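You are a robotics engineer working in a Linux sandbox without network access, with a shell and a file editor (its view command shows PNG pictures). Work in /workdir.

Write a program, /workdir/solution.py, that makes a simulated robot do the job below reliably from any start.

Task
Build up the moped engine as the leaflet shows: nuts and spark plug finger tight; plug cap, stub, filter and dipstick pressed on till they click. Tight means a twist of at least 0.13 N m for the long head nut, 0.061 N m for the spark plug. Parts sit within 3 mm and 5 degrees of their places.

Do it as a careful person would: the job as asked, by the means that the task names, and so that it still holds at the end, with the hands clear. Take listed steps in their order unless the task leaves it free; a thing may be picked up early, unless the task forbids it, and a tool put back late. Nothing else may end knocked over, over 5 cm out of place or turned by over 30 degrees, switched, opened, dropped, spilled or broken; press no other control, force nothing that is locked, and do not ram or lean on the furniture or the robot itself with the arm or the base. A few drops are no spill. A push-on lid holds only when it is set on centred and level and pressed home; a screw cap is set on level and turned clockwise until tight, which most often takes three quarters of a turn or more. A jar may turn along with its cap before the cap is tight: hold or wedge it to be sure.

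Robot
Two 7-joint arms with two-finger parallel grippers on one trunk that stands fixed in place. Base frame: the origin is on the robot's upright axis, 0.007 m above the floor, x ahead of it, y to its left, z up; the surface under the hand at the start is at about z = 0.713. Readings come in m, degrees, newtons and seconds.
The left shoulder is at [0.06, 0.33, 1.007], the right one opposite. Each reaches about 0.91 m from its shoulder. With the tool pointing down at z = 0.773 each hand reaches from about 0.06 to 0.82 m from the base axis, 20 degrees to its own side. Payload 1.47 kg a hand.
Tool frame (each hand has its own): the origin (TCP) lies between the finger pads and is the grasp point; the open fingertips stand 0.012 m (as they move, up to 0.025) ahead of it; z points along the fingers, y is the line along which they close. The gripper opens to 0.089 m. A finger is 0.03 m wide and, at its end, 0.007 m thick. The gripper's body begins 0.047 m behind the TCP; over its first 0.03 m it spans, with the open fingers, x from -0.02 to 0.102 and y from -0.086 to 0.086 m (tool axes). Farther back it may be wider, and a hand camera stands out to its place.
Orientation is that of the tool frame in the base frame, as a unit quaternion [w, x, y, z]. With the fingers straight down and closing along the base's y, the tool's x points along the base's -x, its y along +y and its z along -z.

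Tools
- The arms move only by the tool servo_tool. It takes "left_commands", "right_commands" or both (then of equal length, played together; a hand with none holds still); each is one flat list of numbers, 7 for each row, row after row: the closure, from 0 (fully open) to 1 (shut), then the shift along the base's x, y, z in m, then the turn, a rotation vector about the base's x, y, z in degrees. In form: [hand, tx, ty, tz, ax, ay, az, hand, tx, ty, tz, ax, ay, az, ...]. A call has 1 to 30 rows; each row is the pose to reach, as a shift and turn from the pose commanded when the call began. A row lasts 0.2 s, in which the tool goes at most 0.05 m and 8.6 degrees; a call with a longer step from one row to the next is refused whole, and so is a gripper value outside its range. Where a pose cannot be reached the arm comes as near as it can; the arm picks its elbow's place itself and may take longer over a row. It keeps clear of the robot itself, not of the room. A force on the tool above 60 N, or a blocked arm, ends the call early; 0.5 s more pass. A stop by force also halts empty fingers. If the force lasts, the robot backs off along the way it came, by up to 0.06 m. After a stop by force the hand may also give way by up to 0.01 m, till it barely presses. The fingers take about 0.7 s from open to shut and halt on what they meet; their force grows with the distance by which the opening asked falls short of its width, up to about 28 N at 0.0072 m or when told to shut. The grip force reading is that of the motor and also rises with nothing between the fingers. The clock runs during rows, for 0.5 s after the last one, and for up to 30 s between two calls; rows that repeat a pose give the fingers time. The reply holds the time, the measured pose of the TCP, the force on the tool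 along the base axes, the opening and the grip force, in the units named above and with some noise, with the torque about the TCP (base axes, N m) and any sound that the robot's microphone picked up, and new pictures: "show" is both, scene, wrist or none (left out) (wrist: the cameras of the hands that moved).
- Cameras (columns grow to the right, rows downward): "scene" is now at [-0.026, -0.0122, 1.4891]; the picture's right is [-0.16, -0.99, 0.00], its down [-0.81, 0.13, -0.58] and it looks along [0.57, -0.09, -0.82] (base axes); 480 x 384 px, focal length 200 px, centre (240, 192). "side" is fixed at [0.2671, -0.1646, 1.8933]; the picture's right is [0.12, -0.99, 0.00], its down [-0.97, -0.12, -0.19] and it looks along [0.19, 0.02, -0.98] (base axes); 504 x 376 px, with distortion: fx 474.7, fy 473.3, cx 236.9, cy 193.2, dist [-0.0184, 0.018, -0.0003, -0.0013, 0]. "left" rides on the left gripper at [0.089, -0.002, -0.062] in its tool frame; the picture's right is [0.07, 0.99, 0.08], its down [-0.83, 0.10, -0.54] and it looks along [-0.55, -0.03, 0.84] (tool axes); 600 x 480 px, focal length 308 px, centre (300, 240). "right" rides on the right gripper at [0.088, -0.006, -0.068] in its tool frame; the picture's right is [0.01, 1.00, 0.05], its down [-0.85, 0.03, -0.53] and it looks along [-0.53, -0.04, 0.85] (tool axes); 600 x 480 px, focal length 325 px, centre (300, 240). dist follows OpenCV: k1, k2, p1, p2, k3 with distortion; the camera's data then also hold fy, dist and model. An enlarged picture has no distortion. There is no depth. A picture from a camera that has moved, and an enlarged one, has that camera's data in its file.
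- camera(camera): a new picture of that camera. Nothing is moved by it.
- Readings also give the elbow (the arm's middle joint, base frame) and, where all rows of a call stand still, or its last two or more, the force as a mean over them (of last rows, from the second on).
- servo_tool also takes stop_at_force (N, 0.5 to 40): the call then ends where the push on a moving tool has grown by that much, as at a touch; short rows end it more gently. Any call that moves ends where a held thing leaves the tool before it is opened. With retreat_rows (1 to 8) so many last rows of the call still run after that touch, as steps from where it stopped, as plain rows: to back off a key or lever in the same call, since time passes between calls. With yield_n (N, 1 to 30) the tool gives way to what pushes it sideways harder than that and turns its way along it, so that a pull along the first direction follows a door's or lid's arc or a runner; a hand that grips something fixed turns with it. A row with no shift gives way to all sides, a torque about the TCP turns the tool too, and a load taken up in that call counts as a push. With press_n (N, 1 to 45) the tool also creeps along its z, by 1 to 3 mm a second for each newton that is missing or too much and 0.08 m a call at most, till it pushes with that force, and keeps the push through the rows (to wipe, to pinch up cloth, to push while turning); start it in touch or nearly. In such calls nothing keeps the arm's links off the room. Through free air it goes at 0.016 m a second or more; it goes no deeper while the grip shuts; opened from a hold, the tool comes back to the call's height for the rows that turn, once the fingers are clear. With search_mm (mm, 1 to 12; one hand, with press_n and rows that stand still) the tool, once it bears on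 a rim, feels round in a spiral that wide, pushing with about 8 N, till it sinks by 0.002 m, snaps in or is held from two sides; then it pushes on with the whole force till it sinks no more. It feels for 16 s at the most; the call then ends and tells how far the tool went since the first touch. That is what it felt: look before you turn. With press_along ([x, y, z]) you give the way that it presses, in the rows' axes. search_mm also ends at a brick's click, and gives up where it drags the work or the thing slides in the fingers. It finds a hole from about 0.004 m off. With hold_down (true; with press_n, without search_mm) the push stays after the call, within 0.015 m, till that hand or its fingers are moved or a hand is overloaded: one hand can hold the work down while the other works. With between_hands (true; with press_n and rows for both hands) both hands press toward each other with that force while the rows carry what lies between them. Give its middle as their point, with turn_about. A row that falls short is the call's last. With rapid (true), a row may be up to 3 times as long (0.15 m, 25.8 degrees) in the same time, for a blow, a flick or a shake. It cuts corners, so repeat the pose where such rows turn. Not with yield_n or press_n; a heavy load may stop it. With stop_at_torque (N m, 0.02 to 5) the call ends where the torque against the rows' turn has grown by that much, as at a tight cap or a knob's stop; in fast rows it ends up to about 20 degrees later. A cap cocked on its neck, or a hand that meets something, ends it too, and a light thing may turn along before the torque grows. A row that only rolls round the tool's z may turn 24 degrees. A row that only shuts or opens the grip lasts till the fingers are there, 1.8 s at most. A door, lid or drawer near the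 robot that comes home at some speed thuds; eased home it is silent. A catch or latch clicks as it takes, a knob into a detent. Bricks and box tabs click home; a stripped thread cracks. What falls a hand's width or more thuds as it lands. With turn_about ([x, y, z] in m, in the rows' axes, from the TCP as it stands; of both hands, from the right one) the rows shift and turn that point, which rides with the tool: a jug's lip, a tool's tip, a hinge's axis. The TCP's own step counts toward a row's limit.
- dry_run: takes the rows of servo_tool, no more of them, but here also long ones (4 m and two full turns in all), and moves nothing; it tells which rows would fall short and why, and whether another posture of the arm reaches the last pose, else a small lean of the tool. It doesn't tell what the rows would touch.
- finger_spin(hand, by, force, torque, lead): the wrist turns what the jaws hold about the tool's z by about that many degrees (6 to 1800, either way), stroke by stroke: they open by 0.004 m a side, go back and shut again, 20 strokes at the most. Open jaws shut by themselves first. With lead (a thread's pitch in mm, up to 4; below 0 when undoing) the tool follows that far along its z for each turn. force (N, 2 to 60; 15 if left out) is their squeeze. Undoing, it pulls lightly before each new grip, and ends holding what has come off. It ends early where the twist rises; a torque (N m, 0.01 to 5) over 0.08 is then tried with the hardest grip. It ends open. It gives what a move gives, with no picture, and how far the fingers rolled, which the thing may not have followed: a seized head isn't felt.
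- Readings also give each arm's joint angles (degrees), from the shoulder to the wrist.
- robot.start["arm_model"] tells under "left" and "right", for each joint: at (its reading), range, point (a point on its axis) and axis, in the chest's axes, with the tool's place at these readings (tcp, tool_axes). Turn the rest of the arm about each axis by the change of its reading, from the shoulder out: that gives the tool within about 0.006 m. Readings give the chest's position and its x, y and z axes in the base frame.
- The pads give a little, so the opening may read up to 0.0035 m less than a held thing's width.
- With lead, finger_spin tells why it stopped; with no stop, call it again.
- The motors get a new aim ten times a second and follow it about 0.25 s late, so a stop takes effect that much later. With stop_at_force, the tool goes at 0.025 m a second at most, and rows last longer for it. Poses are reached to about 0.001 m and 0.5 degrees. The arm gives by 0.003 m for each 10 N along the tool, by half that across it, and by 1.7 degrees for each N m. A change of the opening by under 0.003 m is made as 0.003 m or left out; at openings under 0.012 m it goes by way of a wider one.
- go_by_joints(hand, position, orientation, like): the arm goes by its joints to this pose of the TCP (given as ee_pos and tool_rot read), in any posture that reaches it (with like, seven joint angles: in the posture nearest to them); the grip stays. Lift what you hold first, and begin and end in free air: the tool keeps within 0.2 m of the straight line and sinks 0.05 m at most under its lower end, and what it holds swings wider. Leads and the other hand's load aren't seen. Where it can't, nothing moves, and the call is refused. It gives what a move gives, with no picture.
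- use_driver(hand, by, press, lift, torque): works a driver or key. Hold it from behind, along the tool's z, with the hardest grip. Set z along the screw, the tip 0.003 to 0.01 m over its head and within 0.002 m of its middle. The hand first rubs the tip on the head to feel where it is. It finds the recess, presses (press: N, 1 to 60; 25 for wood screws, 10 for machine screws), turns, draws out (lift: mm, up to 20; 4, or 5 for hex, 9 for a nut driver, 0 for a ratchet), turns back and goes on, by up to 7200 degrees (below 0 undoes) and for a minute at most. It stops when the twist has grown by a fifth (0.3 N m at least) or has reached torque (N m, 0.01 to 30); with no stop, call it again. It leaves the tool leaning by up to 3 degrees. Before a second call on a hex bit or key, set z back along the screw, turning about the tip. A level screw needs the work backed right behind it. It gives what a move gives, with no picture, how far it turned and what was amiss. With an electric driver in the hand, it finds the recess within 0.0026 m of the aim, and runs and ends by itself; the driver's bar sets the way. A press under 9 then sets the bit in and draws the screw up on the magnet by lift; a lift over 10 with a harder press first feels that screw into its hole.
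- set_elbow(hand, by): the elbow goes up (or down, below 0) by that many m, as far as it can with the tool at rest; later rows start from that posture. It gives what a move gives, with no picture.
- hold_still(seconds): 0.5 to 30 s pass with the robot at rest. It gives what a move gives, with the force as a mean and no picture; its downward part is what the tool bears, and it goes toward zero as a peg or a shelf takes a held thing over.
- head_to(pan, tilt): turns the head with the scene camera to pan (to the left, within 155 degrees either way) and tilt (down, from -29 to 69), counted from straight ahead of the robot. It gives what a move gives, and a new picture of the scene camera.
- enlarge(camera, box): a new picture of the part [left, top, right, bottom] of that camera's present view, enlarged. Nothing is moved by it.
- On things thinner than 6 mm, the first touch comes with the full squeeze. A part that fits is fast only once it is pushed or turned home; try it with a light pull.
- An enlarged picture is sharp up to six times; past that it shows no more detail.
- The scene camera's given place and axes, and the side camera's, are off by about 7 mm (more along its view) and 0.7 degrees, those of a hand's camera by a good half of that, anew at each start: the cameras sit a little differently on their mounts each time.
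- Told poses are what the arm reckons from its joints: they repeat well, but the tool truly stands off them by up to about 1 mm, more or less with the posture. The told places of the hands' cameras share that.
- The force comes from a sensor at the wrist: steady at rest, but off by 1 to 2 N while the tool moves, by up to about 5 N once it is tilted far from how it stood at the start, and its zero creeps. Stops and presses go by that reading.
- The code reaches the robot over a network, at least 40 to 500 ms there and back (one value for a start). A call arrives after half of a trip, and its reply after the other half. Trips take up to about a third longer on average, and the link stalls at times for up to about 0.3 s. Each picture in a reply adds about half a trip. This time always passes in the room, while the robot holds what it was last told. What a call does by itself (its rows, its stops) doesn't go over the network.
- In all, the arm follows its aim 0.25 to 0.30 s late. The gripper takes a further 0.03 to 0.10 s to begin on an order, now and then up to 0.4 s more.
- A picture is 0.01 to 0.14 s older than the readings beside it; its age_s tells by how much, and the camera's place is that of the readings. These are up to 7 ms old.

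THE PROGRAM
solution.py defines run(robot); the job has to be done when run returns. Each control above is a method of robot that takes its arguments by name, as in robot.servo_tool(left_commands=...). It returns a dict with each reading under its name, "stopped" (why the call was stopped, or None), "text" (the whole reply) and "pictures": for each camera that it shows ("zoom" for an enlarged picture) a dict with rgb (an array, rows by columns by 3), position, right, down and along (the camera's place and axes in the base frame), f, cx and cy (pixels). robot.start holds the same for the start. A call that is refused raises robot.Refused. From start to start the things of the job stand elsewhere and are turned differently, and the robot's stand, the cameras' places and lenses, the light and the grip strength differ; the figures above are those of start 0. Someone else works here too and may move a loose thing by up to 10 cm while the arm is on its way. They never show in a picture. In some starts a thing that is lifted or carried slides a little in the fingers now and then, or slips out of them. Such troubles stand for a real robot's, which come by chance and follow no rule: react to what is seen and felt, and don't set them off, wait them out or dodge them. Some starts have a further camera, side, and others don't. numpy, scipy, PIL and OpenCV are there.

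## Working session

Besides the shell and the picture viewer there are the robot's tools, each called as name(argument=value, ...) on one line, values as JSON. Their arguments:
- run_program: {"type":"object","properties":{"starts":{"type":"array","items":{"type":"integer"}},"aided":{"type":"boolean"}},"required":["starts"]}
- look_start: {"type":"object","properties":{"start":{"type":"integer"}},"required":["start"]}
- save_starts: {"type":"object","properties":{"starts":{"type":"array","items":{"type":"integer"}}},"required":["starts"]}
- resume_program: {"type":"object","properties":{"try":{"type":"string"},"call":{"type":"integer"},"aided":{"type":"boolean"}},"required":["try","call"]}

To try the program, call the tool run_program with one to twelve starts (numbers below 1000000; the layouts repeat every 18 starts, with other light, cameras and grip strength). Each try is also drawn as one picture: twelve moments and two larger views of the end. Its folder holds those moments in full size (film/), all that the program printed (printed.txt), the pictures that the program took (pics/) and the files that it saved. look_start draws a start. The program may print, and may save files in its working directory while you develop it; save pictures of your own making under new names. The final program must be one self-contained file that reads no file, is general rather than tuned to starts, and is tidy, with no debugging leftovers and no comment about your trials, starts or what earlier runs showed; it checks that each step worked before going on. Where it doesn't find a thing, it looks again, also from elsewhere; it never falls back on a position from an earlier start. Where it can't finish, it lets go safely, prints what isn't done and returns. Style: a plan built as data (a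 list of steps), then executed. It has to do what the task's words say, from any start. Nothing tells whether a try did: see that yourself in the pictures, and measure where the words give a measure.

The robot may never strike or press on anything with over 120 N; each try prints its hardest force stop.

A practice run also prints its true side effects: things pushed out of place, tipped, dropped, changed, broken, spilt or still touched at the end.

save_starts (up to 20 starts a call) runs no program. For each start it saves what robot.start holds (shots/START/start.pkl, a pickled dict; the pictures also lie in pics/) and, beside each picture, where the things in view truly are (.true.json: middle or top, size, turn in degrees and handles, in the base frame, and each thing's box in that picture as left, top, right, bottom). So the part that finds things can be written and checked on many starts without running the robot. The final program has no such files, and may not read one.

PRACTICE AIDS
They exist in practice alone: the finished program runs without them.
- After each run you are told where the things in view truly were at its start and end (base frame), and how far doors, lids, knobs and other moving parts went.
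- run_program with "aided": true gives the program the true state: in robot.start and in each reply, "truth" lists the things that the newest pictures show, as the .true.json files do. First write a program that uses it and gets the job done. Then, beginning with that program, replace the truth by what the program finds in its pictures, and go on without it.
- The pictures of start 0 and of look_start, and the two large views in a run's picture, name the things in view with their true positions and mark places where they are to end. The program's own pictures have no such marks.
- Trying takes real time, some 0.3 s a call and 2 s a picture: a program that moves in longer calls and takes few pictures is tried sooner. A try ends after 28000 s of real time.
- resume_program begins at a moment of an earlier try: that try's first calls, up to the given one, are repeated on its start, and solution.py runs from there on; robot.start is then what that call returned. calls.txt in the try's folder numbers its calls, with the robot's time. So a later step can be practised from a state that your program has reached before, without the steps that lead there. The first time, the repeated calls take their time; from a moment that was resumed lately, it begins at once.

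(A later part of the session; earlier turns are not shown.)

```bash
cd /workdir && cat src/50_bench.py src/60_body.py
```

```text
# ---------------------------------------------------------------- finding things on the bench

def best(fits):
    return max(fits, key=lambda fit: fit.score)


def clearest(views, points, screens, count):
    """The views that show most of the points, and largest."""
    shares = [v.sees(points, screens).mean() ** 2 / v.pixel_size(points.mean(0)) for v in views]
    return [views[k] for k in np.argsort(shares)[::-1][:count] if shares[k] > 0]


def tinted(tones, hue, width=24):
    """Where tones are of that hue (degrees), or without colour if there is none."""
    chroma = tones[..., 1] + 1j * tones[..., 2]
    if hue is None:
        return abs(chroma) < 0.17
    return (abs(chroma) > 0.14) & (abs(np.angle(chroma / np.exp(1j * np.radians(hue)), deg=True)) < width)


class Bench:
    """The table and what is known to stand on it."""

    def __init__(self):
        self.table = self.walls = self.engine = self.surveyed = self.leaflet = self.size = None
        self.parts, self.mounted, self.unexplored, self.shapes, self.sightings = [], [], [], {}, {}
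        self.stand = Thing(Shape(**STAND, size=MM), np.eye(4))

    def find_table(self, overview, views=()):
        """Finds the table, which has a wall at its back and one at its left."""
        top = Shape(**TABLE, size=MM)
        poses = [shift(0.62, 0, self.height if self.engine else 0.72) @ turn(Z, y) for y in np.arange(-18, 19, 1.5)]
        fit = search(top, poses, grid(0.28, 0.01), [overview], 8 * MM, count=200)[0]
        fit = refine(top, fit.pose, [overview, *views], (20, 20, 0 if self.engine else 8, 0, 0, 3), 25 * MM,
                     self.things(), count=900)
        if fit.score < 0.2:
            raise Trouble("the table is not in view")
        self.table, self.walls = Thing(top, fit.pose), Thing(Shape(**WALLS, size=MM), fit.pose)

    @property
    def height(self):
        return self.table.pose[2, 3]

    def things(self, *but):
        return [t for t in (self.engine, self.leaflet, *self.parts) if t and t not in but]

    def all_of(self, *kinds):
        return [part for part in self.parts if part.kind.name in [kind.name for kind in kinds]]

    def crowding(self, group, but=()):
        """For each of the balls, the share of its room that something takes: 0 if none, from 1 on in touch."""
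        flat = group.reshape(-1, 5)
        reach, gaps = flat[:, 3] + flat[:, 4], flat[:, 4].copy()
        for thing in [self.table, self.walls, self.stand, *self.unexplored, *self.things(*but)]:
            near = np.flatnonzero(norm(flat[:, :3] - thing.middle, axis=1) < thing.shape.radius + reach)
            gaps[near] = np.minimum(gaps[near], thing.distance(flat[near, :3]) - flat[near, 3])
        return (1 - gaps / flat[:, 4]).reshape(group.shape[:-1])

    def cells(self, step):
        """A grid over the table's top."""
        x, y, _ = self.table.shape.corners.max(0)
        return apply(self.table.pose, np.mgrid[-x:x:step, -y:y:step, :1][..., 0].transpose(1, 2, 0))

    def free_places(self, part, rest):
        """Poses in which the part rests as in the given one, turned all ways, on bare spots of the table."""
        spots = self.cells(0.06)[2:-3, 3:-1].reshape(-1, 3)
        room = np.min([thing.distance(spots) for thing in self.things(part)], 0) - part.shape.radius
        merit = np.minimum(room, 0.06) - 0.1 * norm(spots[:, :2] - (0.45, 0), axis=1)
        lying = Thing(part.shape, rest)
        over_origin = shift(-np.r_[lying.middle[:2], lying.bottom]) @ rest
        return np.array([shift(spot) @ turn(Z, yaw) @ over_origin
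                         for spot in spots[np.argsort(-merit)[:14]] for yaw in range(0, 360, 30)])

    def tones(self, view, colours):
        """The tones of colours from a view, counted from those of the bare table."""
        if view.ground is None:
            cells = self.cells(0.015).reshape(-1, 3)
            bare = view.project(cells[view.sees(cells, [self.engine, self.leaflet])])
            view.ground = np.median(tones_of(sample(view.smooth, bare) if len(bare) > 9 else view.smooth[0]), 0)
        return tones_of(colours) - view.ground

    def find_engine(self, views, spots):
        """Finds the engine, and by it the table's height and the size of the kit."""
        levels = self.height + np.arange(-30, 30) * MM
        over = spots[:, 2] - levels[:, None]
        level = levels[np.argmax(np.sum(abs(over) < 2.5 * MM, 1) - np.sum(abs(over + 15 * MM) < 11 * MM, 1))]
        found = []
        for size, tile in itertools.product((0.965, 1.03), grid(0.16, 0.16)):
            centre = np.r_[apply(self.table.pose, tile)[:2], level]
            poses = [shift(centre) @ turn(Z, heading(self.table.pose[:, 0]) + yaw) for yaw in range(-110, -69, 5)]
            near = clearest(views, centre + grid(0.1, 0.05) + 0.08 * Z, (), 4)
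            if near:
                found.append((search(Shape(**ENGINE, size=size * MM), poses, grid(0.08, 0.005), near, 2.5 * MM,
                                     count=150)[0], size))
        fits = []
        for fit, size in sorted(found, key=lambda f: -f[0].score)[:3]:
            near = clearest(views, apply(fit.pose, Shape(**ENGINE, size=MM).corners[::9]), (), 8)
            for reach in (6 * MM, 4 * MM, 2.5 * MM):
                fit = refine(Shape(**ENGINE, size=size * MM), fit.pose, near, (5, 5, 4, 0, 0, 3), reach, growth=0.03,
                             count=600)
                size *= fit.growth
            fits.append(fit._replace(growth=size))
        fit = best(fits)
        if fit.score < 0.35:
            raise Trouble("the engine is not in view")
        self.size, self.surveyed = fit.growth * MM, fit.pose
        self.engine = Thing(Shape(**ENGINE, size=self.size), fit.pose)
        self.table.pose = shift(Z * (fit.pose[2, 3] - self.height)) @ self.table.pose

    def find_leaflet(self, overview, views):
        plain = [overview.without_print(0.03)] + [view.without_print(0.08) for view in views]
        poses = [shift(0.78, 0, self.height) @ turn(Z, yaw) for yaw in range(-20, 21, 2)]
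        fits = []
        for size in np.arange(0.9, 1.12, 0.04) * MM:
            shape = Shape(**LEAFLET, size=size)
            fit = search(shape, poses, grid(0.3, 0.01), plain[:1], 7 * MM, count=200)[0]
            near = plain[:1] + clearest(plain[1:], apply(fit.pose, grid(0.22, 0.02, [Y])), [self.engine], 6)
            fit = search(shape, [fit.pose @ turn(Z, yaw) for yaw in range(-4, 5, 2)], grid(0.05, 0.004), near, 4 * MM,
                         [self.engine], 200)[0]
            fit = refine(shape, fit.pose, near, (15, 15, 0, 0, 1, 3), 12 * MM, [self.engine], growth=0.02)
            fits.append(fit._replace(growth=size * fit.growth))
        self.leaflet = Thing(Shape(**LEAFLET, size=best(fits).growth), best(fits).pose)

    def shape(self, kind):
        if kind.name not in self.shapes:
            self.shapes[kind.name] = Shape(**kind.drawing, size=self.size)
        return self.shapes[kind.name]

    def mosaic(self, views, cells, screens):
        """The mean of the tones that the views show at the cells, leaving out the screens."""
        total, weights = 0, 0.1
        for view in views:
            free = cv2.distanceTransform(np.pad(1 - view.cover(view.screens + screens), 1), cv2.DIST_L2, 3)
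            weight = view.flatten((free[1:-1, 1:-1] - 2).clip(0, 15) / 15, cells)
            weight *= (cells - view.eye) @ view.camera[:3, 2] > 0
            total += view.flatten(self.tones(view, view.smooth), cells) * weight[..., None]
            weights += weight
        return total / weights[..., None]

    def hints(self, kind, tilt, support, views, screens):
        """Places that suggest such a thing, the best first: by its ring if it stands, else as a patch."""
        shape, step = self.shape(kind), 1.5 * MM
        ringed = kind.ring and not tilt
        z = self.size * kind.ring[1] if ringed else apply(resting(shape, tilt), shape.middle)[2]
        cells = self.cells(step) + Z * (support * MM + z)
        tones = self.mosaic(views, cells, screens)
        if ringed:
            v, u = np.mgrid[-20:21, -20:21]
            ring = np.exp(-(np.hypot(u, v) - self.size * kind.ring[0] / step) ** 2 + 2j * np.arctan2(v, u))
            field = edge_field(tones, 0.06) / abs(ring).sum()
            lure = cv2.filter2D(field[..., 0], -1, ring.real) + cv2.filter2D(field[..., 1], -1, ring.imag)
        else:
            lure = tinted(tones, kind.hue).astype(np.float32)
            if kind.hue is None:
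                brush = cv2.getStructuringElement(cv2.MORPH_ELLIPSE, (15, 15))
                lure = cv2.morphologyEx(tones[..., 0], cv2.MORPH_TOPHAT, brush) * (0.3 + 0.7 * lure)
            lure = cv2.GaussianBlur(lure, (0, 0), (0.25 if kind.ring else 0.45) * shape.radius / step)
        for thing in screens:
            margin = 12 * MM if thing is self.leaflet else 3 * MM
            near = norm(cells - thing.middle, axis=2) < thing.shape.radius + margin
            lure[near] *= thing.distance(cells[near]) > margin
        peaks = (lure == ndimage.maximum_filter(lure, int(min(1.6 * shape.radius, 0.05) / step))) & (lure > 0.015)
        peaks[:4] = peaks[-50:] = peaks[:, :8] = peaks[:, -16:] = False
        return cells[peaks][np.argsort(-lure[peaks])]

    def by_colour(self, kind, fit, views, screens):
        """The fit, marked down if little of the thing's face has the colour that it should have."""
        face = apply(fit.pose, self.size * disc(*kind.face, 12))
        tones = np.vstack([self.tones(v, sample(v.smooth, v.project(face[v.sees(face, screens)]))) for v in views])
        lit = tones[:, 0] + 0.6 * norm(tones[:, 1:], axis=1) > -0.25
        return fit._replace(score=fit.score * min(1, 2 * np.sum(lit & tinted(tones, kind.hue)) / max(len(tones), 1)))

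    def recognise(self, kind, place, views, rests, reach, screens):
        """The best fit of such a thing that rests within reach of a place."""
        shape, fits = self.shape(kind), []
        step = np.clip(shape.radius / 25, 1.2 * MM, 2.4 * MM)
        for tilt, support in rests:
            yaws = np.arange(0, 360 if tilt % 180 else kind.period + 1e-3, 6 if shape.radius > 0.03 else 12)
            poses = [shift(*place[:2], self.height + support * MM) @ turn(Z, y) @ resting(shape, tilt) for y in yaws]
            fits += search(shape, poses, grid(reach, step), views[:4], 0.7 * step, screens, 70)[:4]
        window, growth = (2.5 * MM, 0) if kind.ring else (8 * MM, 0.05)
        slack = 3, 3, 1 if len(views) > 1 else 0.1, 0, 0, 8
        fits = [refine(shape, fit.pose, views, slack, window, screens, growth=growth, count=120)
                for fit in sorted(fits, key=lambda fit: -fit.score)[:4]]
        return best(self.by_colour(kind, fit, views, screens) for fit in fits)

    def find(self, kind, views, count):
        """Fits of things of that kind, other than the known ones, the likeliest first."""
        shape, fits = self.shape(kind), []
        core = self.size * np.outer([kind.face[1]] if kind.ring else [0, kind.face[1]], Z)
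        for tilt, support in kind.rests:
            if sum(fit.score > 0.4 for fit in fits) >= count:
                break
            screens = self.things(*self.all_of(PEG_BOARD, GASKET_REST)) if support > 10 else self.things()
            reach = 4 * MM if kind.ring and not tilt else min(shape.radius / 2, 25 * MM)
            for place in self.hints(kind, tilt, support, views, screens)[:2 * count + (3 if kind.hue else 7)]:
                near = clearest(views, place + grid(shape.radius, shape.radius), screens, 6)
                if near:
                    fit = self.recognise(kind, place, near, [(tilt, support)], reach, screens)
                    if all(t.distance(apply(fit.pose, core)).min() > 2 * MM for t in screens):
                        fits.append(fit)
        apart = []
        for fit in sorted(fits, key=lambda fit: -fit.score):
            if all(shape.distance(apply(inv(other.pose) @ fit.pose, [shape.middle]))[0] > 4 * MM for other in apart):
                apart.append(fit)
        return apart

    def on_pegs(self, fits):
        """Whether the fits are spread out as the peg board's pegs are."""
        places = np.reshape([fit.pose[:2, 3] for fit in fits], (-1, 2)) / self.size
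        return len(fits) == 4 and np.allclose(np.linalg.svd(places - places.mean(0))[1], (norm(PEGS), 0), atol=4)

    def find_kit(self, views):
        """Finds the things on the table. A rack with its whole load on it is known by that load."""
        for kind, count in KIT:
            load = np.array([p.middle for p in self.all_of(*RACKS.get(kind.name, ())) if p.bottom > self.height + 0.01])
            if kind.name in RACKS and len(load) == len(RACKS[kind.name]):
                along = np.linalg.svd(load - load.mean(0))[2][0]
                fits = [Fit(shift(*load.mean(0)[:2], self.height) @ turn(Z, heading(along) + 90), 1, 1)]
            else:
                fits = self.find(kind, views, count)
                fits = max(itertools.combinations(fits, min(count, len(fits))),
                           key=lambda some: sum(fit.score for fit in some) + (kind is WASHER and self.on_pegs(some)))
            self.parts += [Thing(Shape(**kind.drawing, size=self.size * fit.growth), fit.pose, kind)
                           for fit in fits if fit.score > 0.24]

    def sight_engine(self, view, hand):
        """Corrects the place of the engine, with all that is on it, to where that hand last saw it from above."""
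        drawing = {key: list(group) for key, group in ENGINE.items()}
        for part in self.mounted:
            inside = inv(self.engine.pose) @ part.pose
            for key, group in part.kind.drawing.items():
                drawing[key] += [apply(inside, solid * self.size) / self.size for solid in group]
        shape, screens = Shape(**drawing, size=self.size), self.things(self.engine, *self.mounted)
        sight = view.rays(view.size[None] / 2)[0]
        axes = Rotation.align_vectors(sight, Z)[0].as_matrix()
        fit = search(shape, [self.surveyed], grid(4 * MM, 0.5 * MM, axes.T[:2]), [view], 0.5 * MM, screens, 2000)[0]
        fit = refine(shape, fit.pose, [view], (1, 1, 0.3, 0, 0, 0), MM, screens, axes, count=4000)
        note("engine", Thing(shape, self.surveyed), fit, [view], screens=screens)  #D
        if fit.score > 0.3 and angle(sight, -Z) < 68:
            self.sightings[hand] = fit.pose
        change = self.sightings.get(hand, self.surveyed) @ inv(self.engine.pose)
        for thing in (self.engine, *self.mounted):
            thing.pose = change @ thing.pose


# ---------------------------------------------------------------- the robot's body

FULL_GAP = 88.7 * MM
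HALF_FINGER = 15 * MM


def fingertip(gap):
    """How far the fingertips stand ahead of the TCP at this opening."""
    return np.sqrt(0.055 ** 2 - (gap / 2 - 0.0089) ** 2) - 0.0308


def finger_boxes(gap):
    """Both fingers as boxes in the tool frame: low corner, high corner and the room that each should have (mm)."""
    g, t = gap / 2 / MM, fingertip(gap) / MM
    one = [((-15, g, t - 16), (15, g + 8, t), 4), ((-15, g, t - 36), (15, g + 14, t - 16), 5),
           ((-15, g, t - 48), (15, g + 24, t - 36), 7), ((-8, g, -100), (8, g + 42, t - 48), 10)]
    return one + [((a[0], -b[1], a[2]), (b[0], -a[1], b[2]), room) for a, b, room in one]


PALM_BOXES = [((-20, -52, -90), (20, 52, -47), 10), ((-38, -55, -150), (38, 55, -77), 12),
              ((-52, -25, -125), (-25, 25, -85), 12)]


def balls(low, high, room, finest=12):
    """A box as balls along its surface: rows of centre, radius and the room that it should have (m)."""
    low, high = np.array(low, float), np.array(high, float)
    radius = min((high - low).min() / 2, finest)
    counts = np.ceil((high - low - 2 * radius) / (1.5 * radius + 2) - 1e-6).astype(int) + 1
    index = np.indices(counts).reshape(3, -1).T
    index = index[((index == 0) | (index == counts - 1)).any(1)]
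    centres = low + radius + index / np.maximum(counts - 1, 1) * (high - low - 2 * radius)
    return np.c_[centres, np.tile((radius, room), (len(centres), 1))] * MM


@lru_cache
def hand_balls(gap, eye):
    stalk = np.c_[np.linspace((30 * MM, 0, -115 * MM), eye, 8), np.tile((8 * MM, 12 * MM), (8, 1))]
    return np.concatenate([*(balls(*box, finest=box[2] - 2) for box in finger_boxes(gap)),
                           *(balls(*box) for box in PALM_BOXES), stalk, [[*eye, 21 * MM, 12 * MM]]])


@lru_cache
def finger_shape(gap):
    return Shape(bulk=[block(b[0] - a[0], b[1] - a[1], a[2], b[2], at=((a[0] + b[0]) / 2, (a[1] + b[1]) / 2))
                       for a, b, _ in finger_boxes(gap) + PALM_BOXES[:1]], size=MM)


def carried(poses, group):
    """A group of balls at each of the poses."""
    moved = np.tile(group, (len(poses), 1, 1))
    moved[..., :3] = group[:, :3] @ poses[:, :3, :3].transpose(0, 2, 1) + poses[:, None, :3, 3]
    return moved


class Chain:
    """An arm's kinematics, worked out for many sets of joint angles at once."""

    # Balls round the links: the joint that each is counted from, its offsets along joint axes, and its radius (mm).
    LINKS = [(0, {2: 80, 1: 60}, 60), (0, {2: 160, 1: 15}, 62), (0, {2: 230}, 58), (3, {}, 58), (3, {3: -65}, 58),
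             (4, {4: -320, 3: -65}, 55), (4, {4: -260, 3: -40}, 55), (4, {4: -200, 3: -15}, 55),
             (4, {4: -140, 5: -20}, 55), (4, {4: -80, 5: -70}, 48), (4, {5: -65}, 55), (4, {}, 55),
             (6, {6: -90}, 52), (6, {6: -30}, 58)]

    # The elbow's angle at which the hand comes to the shoulder.
    FOLDED = 165

    def __init__(self, model, chest):
        self.at = np.array(model["at"])
        self.low, self.high = np.array(model["range"]).T
        self.high[3] = min(self.high[3], self.FOLDED)
        self.points, self.axes = apply(chest, model["point"]), unit(model["axis"]) @ chest[:3, :3].T
        self.tool = chest @ pose(Rotation.from_matrix(np.transpose(model["tool_axes"])).as_matrix(), model["tcp"])
        self.shoulder, self.sense = self.points[0], np.sign(self.axes[0, 2])

    def forward(self, joints):
        """The tool's poses, and the joints' points and axes."""
        T = np.tile(np.eye(4), (len(joints), 1, 1))
        points, axes = [], []
        for point, axis, by in zip(self.points, self.axes, np.radians(joints - self.at).T[:, :, None, None]):
            points.append(T[:, :3, :3] @ point + T[:, :3, 3])
            axes.append(T[:, :3, :3] @ axis)
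            cross = np.cross(np.eye(3), axis)
            T[:, :3, :3] = T[:, :3, :3] @ (np.eye(3) + np.sin(by) * cross + (1 - np.cos(by)) * (cross @ cross))
            T[:, :3, 3] = points[-1] - T[:, :3, :3] @ point
        return T @ self.tool, np.stack(points, 1), np.stack(axes, 1)

    def rates(self, joints):
        T, points, axes = self.forward(joints)
        return T, np.concatenate([np.cross(axes, T[:, None, :3, 3] - points), 0.25 * axes], 2)

    def solve(self, targets, joints, swivel=1.0, rounds=30):
        """Joint angles near the given ones that reach the targets, and whether they do."""
        joints, busy = np.array(joints, float), np.arange(len(joints))
        for _ in range(rounds):
            T, rates = self.rates(joints[busy])
            error = np.c_[targets[busy, :3, 3] - T[:, :3, 3], 0.25 * np.radians(turn_between(T, targets[busy]))]
            rates[:, 2] *= swivel
            step = rates @ np.linalg.solve(rates.transpose(0, 2, 1) @ rates + 1e-4 * np.eye(6), error[..., None])
            step = np.degrees(step[..., 0])
            joints[busy] += step / np.maximum(1, abs(step[:, :6]).max(1, keepdims=True) / 20)
            joints[:, :6] = joints.clip(self.low + 4, self.high - 4)[:, :6]
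            busy = busy[norm(error, axis=1) > 0.3 * MM]
            if not len(busy):
                break
        return joints, ~np.isin(np.arange(len(joints)), busy)

    def postures(self, targets):
        """Ways to reach the targets: for each the number of its target, and its joint angles."""
        wrists = targets[:, :3, 3] - 0.25 * targets[:, :3, 2] - self.shoulder
        seeds = np.array([(k, self.sense * heading(wrist) - swivel, 10, swivel, 100, roll, bend, 0)
                          for k, wrist in enumerate(wrists) if norm(wrist) < 0.73
                          for swivel in (0, -22, 22, -50, 50)
                          for roll, bend in ((0, 70), (0, -30), (-100, 60), (100, 60))]).reshape(-1, 8)
        index = seeds[:, 0].astype(int)
        if not len(index):
            return index, seeds[:, 1:]
        joints, reached = self.solve(targets[index], seeds[:, 1:], swivel=0)
        joints[:, 6] = (joints[:, 6] + 180) % 360 - 180
        index, joints = index[reached], joints[reached]
        distinct = np.unique(np.c_[index, joints // 15], axis=0, return_index=True)[1]
        return index[distinct], joints[distinct]

    def strain(self, joints):
        """0 for an easy posture, 1 where a joint is at its end or the arm can hardly move some way."""
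        slack = np.minimum(joints - self.low, self.high - joints).min(1)
        agility = np.linalg.svd(self.rates(joints)[1], compute_uv=False)[:, -1]
        return np.maximum(1 - slack / 20, 1 - agility / 0.1).clip(0)

    def links(self, joints):
        _, points, axes = self.forward(joints)
        links = np.zeros((len(joints), len(self.LINKS), 5))
        for k, (joint, offsets, radius) in enumerate(self.LINKS):
            links[:, k, :3] = points[:, joint] + sum(self.sense * by * MM * axes[:, a] for a, by in offsets.items())
            links[:, k, 3:] = radius * MM, 60 * MM
        return links
```

```bash
cd /workdir && cat src/70_arm.py src/80_plan.py
```

```text
# ---------------------------------------------------------------- moving an arm

OPENING = 9 * MM
LET_SLIP = "left the tool"
CHANCE = np.random.default_rng(0)


class Slipped(Trouble):
    """What the hand held has left it."""


class Refusal(Trouble):
    """The robot would not do as it was asked."""


def between(A, B, share):
    """The pose that far along the straight way from A to B."""
    change = Rotation.from_rotvec(share * turn_between(A, B), degrees=True).as_matrix()
    return pose(change @ A[:3, :3], A[:3, 3] + share * (B - A)[:3, 3])


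def shortest_path(nodes, is_free):
    """The postures that lead from the first node to the second along free edges, if there are any."""
    lengths = abs(nodes[:, None] - nodes).max(2) + 0.2 * norm(nodes[:, None] - nodes, axis=2) + 40
    free, path = set(), [0]
    while path[-1] != 1:
        a, b = path[-1], dijkstra(lengths, indices=1, return_predecessors=True)[1][path[-1]]
        if b < 0:
            return []
        if (a, b) in free or is_free(np.linspace(nodes[a], nodes[b], int(lengths[a, b] / 5))):
            free.add((a, b))
            path.append(b)
        else:
            lengths[a, b] = lengths[b, a] = np.inf
            path = [0]
    return list(nodes[path[1:]])


def closure(gap):
    return float(np.clip(1 - gap / FULL_GAP, 0, 1))


class Arm:
    """One arm with its hand and camera: what it last read, and the ways to move it."""

    def __init__(self, robot, bench, name):
        self.robot, self.bench, self.name, self.side = robot, bench, name, 1 if name == "left" else -1
        start = robot.start
        self.chain = Chain(start["arm_model"][name], pose(np.transpose(start["chest axes"]), start["chest position"]))
        self.clicks = 0
        self.read(start)
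        self.lens = start["pictures"][name]
        self.mounts, self.fix = [inv(self.tool) @ told_pose(self.lens)], np.eye(4)
        self.eye = tuple(self.mounts[0][:3, 3])
        self.aim, self.closure = self.tool, closure(self.gap)
        self.held = self.grip = self.held_width = self.other = None

    def read(self, reply):
        self.joints, self.force, self.torque, self.gap, (w, x, y, z), position = (
            np.array(reply[f"{self.name}_{key}"])[()]
            for key in ("joint angles", "wrist_force", "torque", "finger_gap", "tool_rot", "ee_pos"))
        self.force = np.array(reply.get(f"{self.name}_mean force", self.force))
        self.tool = pose(Rotation.from_quat([x, y, z, w]).as_matrix(), position)
        self.clicks += any(sound in str(reply.get("heard")) for sound in ("click", "snap"))

    def call(self, control, aim=None, **arguments):
        """Runs a control and tells why it stopped early, if it did. Keeps track of the aim and of what is held."""
        try:
            reply = getattr(self.robot, control)(**arguments)
        except self.robot.Refused as refusal:
            raise Refusal(f"the {self.name} arm refused: {refusal}")
        self.read(reply)
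        stopped = reply["stopped"] or ""
        if LET_SLIP in stopped:
            self.read(self.robot.hold_still(seconds=0.5))
        arrived = aim is not None and not stopped and norm((aim - self.tool)[:3, 3]) < 2 * MM
        self.aim = between(aim, self.tool, 0.4) if arrived else self.tool
        if self.held:
            self.held.pose = self.tool @ self.grip
            if self.gap < self.held_width - 5 * MM:
                part, self.held = self.held, None
                raise Slipped(f"the {part.kind.name} slipped out")
        return stopped

    # ---- looking

    @property
    def mount(self):
        """The camera's told pose in the tool frame."""
        mounts = np.array(self.mounts)
        return pose(Rotation.from_matrix(mounts[:, :3, :3]).mean().as_matrix(), mounts[:, :3, 3].mean(0))

    def look(self, points=None):
        """A view from where the hand is: the whole picture, or as much of it as shows the points."""
        if points is None:
            picture = self.robot.camera(camera=self.name)["pictures"][self.name]
        else:
            whole = View(self.lens, self.tool @ self.mount @ self.fix)
            pixels = whole.project(points)
            half = whole.size * np.clip((np.ptp(pixels, axis=0) / whole.size).max(), 0.2, 1) / 2
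            middle = ((pixels.min(0) + pixels.max(0)) / 2).clip(half, whole.size - half)
            box = np.r_[middle - half, middle + half].round(2).tolist()
            picture = self.robot.enlarge(camera=self.name, box=box)["pictures"]["zoom"]
        self.mounts.append(inv(self.tool) @ told_pose(picture))
        self.tool = told_pose(picture) @ inv(self.mount)
        return View(picture, told_pose(picture) @ self.fix, [Thing(finger_shape(self.gap), self.tool)])

    # ---- room to move

    def hand(self, gap, part=None, grip=None):
        """The hand, with a part in it, as balls in the tool frame."""
        group = hand_balls(round(gap, 4), self.eye)
        if part is None:
            return group
        load = balls(part.shape.corners.min(0) / MM, part.shape.corners.max(0) / MM + 8 * Z, 4)
        return np.r_[group, carried(grip[None], load)[0]]

    def link_crowding(self, joints):
        """How near the arm's links come to the room and to the other arm, for each link in each posture."""
        links, other = self.chain.links(joints), self.other
        others = np.r_[other.chain.links(other.joints[None])[0, :, :4], [[*apply(other.tool, -0.07 * Z), 0.11]]]
        gaps = norm(links[:, :, None, :3] - others[:, :3], axis=3) - others[:, 3] - links[:, :, None, 3]
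        return np.maximum(self.bench.crowding(links, [self.held]), 1 - gaps.min(2) / 0.15)

    def postures(self, ways):
        """For each way, a list of tool poses, the easiest joint angles to begin it in, and how hard it is then."""
        ways = np.array(ways)
        index, first = self.chain.postures(ways[:, 0])
        joints, hardness = first, np.zeros(len(index))
        for k in range(ways.shape[1] if len(index) else 0):
            joints, reached = self.chain.solve(ways[index, k], joints)
            hardness = np.max([hardness, self.chain.strain(joints), self.link_crowding(joints).max(1), ~reached], 0)
        cost = np.where(hardness < 0.8, hardness ** 2, np.inf)
        cost += abs(first[:, 2]) / 500 + abs(first[:, 4]) / 1000 + abs(first - self.joints).max(1, initial=0) / 1500
        chosen, costs = np.zeros((len(ways), 7)), np.full(len(ways), np.inf)
        order = np.argsort(-cost)
        chosen[index[order]], costs[index[order]] = first[order], cost[order]
        return chosen, costs

    def costs(self, ways, gap, but=()):
        """How awkward each of the ways is for the hand, so far open, and for the arm; infinite if impossible."""
        ways, hand = np.array(ways), self.hand(gap)
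        costs, live = np.zeros(len(ways)), np.arange(len(ways))
        for poses in ways.transpose(1, 0, 2, 3)[::-1]:
            costs[live] = np.maximum(costs[live], self.bench.crowding(carried(poses[live], hand), but).max(1))
            live = live[costs[live] < 0.85]
        total = np.full(len(ways), np.inf)
        if len(live):
            total[live] = costs[live] ** 2 + self.postures(ways[live])[1]
        return total

    def lifted(self, joints):
        """Postures with the hand higher than in this one, and nearer to the shoulder where it has to be."""
        T = self.chain.forward(joints[None])[0][0]
        inward = unit((self.chain.shoulder - T[:3, 3]) * (1, 1, 0))
        found = []
        for rise in (0.06, 0.16, max(0.22, self.bench.height + 0.4 - T[2, 3])):
            targets = np.array([shift(rise * Z + by * inward) @ T for by in (0, 0.04, 0.1, 0.18, -0.08)])
            options, reached = self.chain.solve(targets, np.tile(joints, (len(targets), 1)), swivel=0)
            found += list(options[reached & (self.chain.strain(options) < 0.75)][:1])
        return found

    def route(self, goal):
        """Postures that lead to the goal through free air, with as much room as can be had."""
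        hand = self.hand(self.gap, self.held, self.grip).copy()
        hand[:, 4] = 50 * MM

        def crowding(joints):
            poses = self.chain.forward(joints)[0]
            return np.c_[self.link_crowding(joints), self.bench.crowding(carried(poses, hand), [self.held]).max(1)]

        ends = np.array([self.joints, goal])
        near, far = map(self.lifted, ends)
        nodes = [*ends, *near, *far]
        for one, other in itertools.permutations(near[-1:] + far[-1:], 2):
            nodes += [np.r_[one[:4], other[4:]], np.r_[other[0], one[1:]]]
        for end, swing in itertools.product(ends, (*ends[:, 0], 25, 50)):
            nodes.append(np.r_[swing, -30, 0, 115, end[4:]])
        at_ends = crowding(ends)
        for tolerable in (0.5, 0.6, 0.7) if at_ends[1].max() < 0.97 else ():
            allowed = np.maximum(at_ends.max(0) + 0.02, tolerable)
            path = shortest_path(np.array(nodes), lambda steps: (crowding(steps) <= allowed).all())
            if path:
                return path
            for end in ends:
                beside = end + CHANCE.normal(0, 15, (80, 7))
                beside = beside[self.chain.strain(beside) < 0.75]
                nodes += list(beside[np.argsort(crowding(beside).max(1) + crowding((beside + end) / 2).max(1))[:5]])
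        raise Trouble(f"the {self.name} arm has no free way")

    # ---- moves

    def swing(self, goal, splits=4):
        """Goes to a posture by the joints; in halves if that is refused or the tool would stray far on the way."""
        poses = self.chain.forward(np.linspace(self.joints, goal, 15))[0]
        places = poses[:, :3, 3]
        if (norm(places - np.linspace(places[0], places[-1], 15), axis=1).max() < 0.16
                and places[:, 2].min() > places[[0, -1], 2].min() - 0.035):
            x, y, z, w = Rotation.from_matrix(poses[-1, :3, :3]).as_quat().tolist()
            with suppress(Refusal):
                stopped = self.call("go_by_joints", poses[-1], hand=self.name, position=places[-1].tolist(),
                                    orientation=[w, x, y, z], like=goal.tolist())
                if LET_SLIP not in stopped:
                    return self.check(stopped)
        if not splits:
            raise Trouble(f"the {self.name} arm found no way")
        self.swing((self.joints + goal) / 2, splits - 1)
        self.swing(goal, splits - 1)

    def travel(self, *way):
        """Goes through free air to the first of these poses, in a posture that suits the later ones too."""
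        (goal,), (cost,) = self.postures([way])
        if np.isinf(cost):
            raise Trouble(f"the place is out of the {self.name} arm's reach")
        for joints in self.route(goal):
            self.swing(joints)

    def park(self):
        spot = shift(0.24, 0.32 * self.side, 1.15) @ turn(Z, 180) @ DOWN
        if norm(spot - self.tool) > 0.05:
            self.travel(spot)

    def check(self, stopped):
        if stopped:
            raise Trouble(f"the {self.name} arm {stopped}")

    def servo(self, poses, **options):
        rows = [[self.closure, *(T - self.aim)[:3, 3], *turn_between(self.aim, T)] for T in poses]
        options[f"{self.name}_commands"] = np.ravel(rows).round(5).tolist()
        return self.call("servo_tool", poses[-1], **options)

    def straight(self, goal, speed, **options):
        """Goes straight to a pose, and on past a stop for a lost thing if nothing has been lost."""
        for _ in range(3):
            rows = max(norm((goal - self.aim)[:3, 3]) / (0.2 * speed), norm(turn_between(self.aim, goal)) / 7, 1)
            shares = np.linspace(0, 1, min(int(np.ceil(rows)), 30) + 1)[1:]
            stopped = self.servo([between(self.aim, goal, share) for share in shares], **options)
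            if LET_SLIP not in stopped:
                break
        return stopped

    def move(self, goal):
        self.check(self.straight(goal, 0.025, stop_at_force=15))

    def feel(self, goal, force=4, speed=0.025):
        """Goes straight toward a pose, and tells whether something was in the way."""
        return bool(self.straight(goal, speed, stop_at_force=force))

    def bear_down(self, force, rows, **options):
        """Creeps downward till the hand pushes with that force."""
        self.servo([self.aim] * rows, press_n=force, press_along=[0, 0, -1], **options)

    def set_gap(self, gap):
        self.closure = closure(gap)
        self.straight(self.aim, 1)

    def take(self, part):
        self.held, self.grip, self.held_width = part, inv(self.tool) @ part.pose, self.gap

    def release(self):
        self.held = None
        self.set_gap(self.held_width + OPENING)


# ---------------------------------------------------------------- the plan (mm in the engine's frame)

# How a part is held: at which heights, how wide it is there, how far the fingertips reach past that,
# how far the hand may lean, how hard it may push (N), and how far it is turned from the part's sides (degrees).
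Hold = namedtuple("Hold", "heights width depth lean push skew", defaults=[8, 0])

# A part is slid down the studs by level fingers, so far open along the engine and across it.
Slide = namedtuple("Slide", "gaps")

# A part is screwed with the fingertips at that height on it, on a thread of that pitch, up to that twist (N m).
Screw = namedtuple("Screw", "height pitch torque")

# A part is pressed on its top, which lies at that height, till it clicks.
Press = namedtuple("Press", "height")

# seat: where the part ends; mouth: the height at which it meets what it goes onto;
# loose: how far above its seat it is guided well enough to be let go; fasten: what is done to it then.
Step = namedtuple("Step", "kind hold seat mouth loose fasten", defaults=[None])

PLAN = [
    Step(BASE_GASKET, Hold([0.75], 58, 5, 30), (0, 0, DECK), STUD_TOP, 60, Slide((52, 56.5))),
    Step(BARREL, Hold([58], 60, 8, 30, 16), (0, 0, 101.5), STUD_TOP, 2),
    Step(HEAD_GASKET, Hold([0.75], 58, 4, 20), (0, 0, 167.5), STUD_TOP, 9),
    Step(HEAD, Hold([14], 60, 7, 30), (0, 0, 169), STUD_TOP, 2),
    *(Step(WASHER, Hold([2], 15.3, 2, 10), (*stud, 191), STUD_TOP, 12) for stud in STUDS),
    *(Step(NUT, Hold([16, 20], 15, 7, 55), (*stud, 195), STUD_TOP, 8, Screw(11, 1, 0.2)) for stud in STUDS),
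    Step(PLUG, Hold([48, 54], 12, 7, 55), (0, 0, 179), 191, 7, Screw(46, 1.25, 0.12)),
    Step(CAP, Hold([18, 24], 20.4, 9, 55), (0, 0, 228), 238, 4, Press(44)),
    Step(STUB, Hold([16], 36, 4, 30), (*INTAKE, 80.4), CASE_TOP, 4, Press(29)),
    Step(DIPSTICK, Hold([40, 46], 21.2, 8, 55), (*OIL_HOLE, 60), CASE_TOP, 10, Press(49)),
    Step(FILTER, Hold([34], 43.8, 9, 30), (*INTAKE, 99.8), 109.4, 4, Press(46)),
]

# Tool poses from which the left hand surveys the table, as x, y, z, yaw and lean; the right hand mirrors them.
SURVEY = [(0.36, 0.42, 1.05, 180, 35), (0.6, 0.42, 1.05, 180, 35), (0.66, 0.12, 1.08, 180, 38),
          (0.38, 0.1, 1.05, 180, 28), (0.5, 0.2, 1.05, 100, 10), (0.45, 0.24, 1.08, 20, 5),
          (0.5, 0.22, 1.05, 260, 0), (0.58, 0.03, 1.08, 230, 20)]
```

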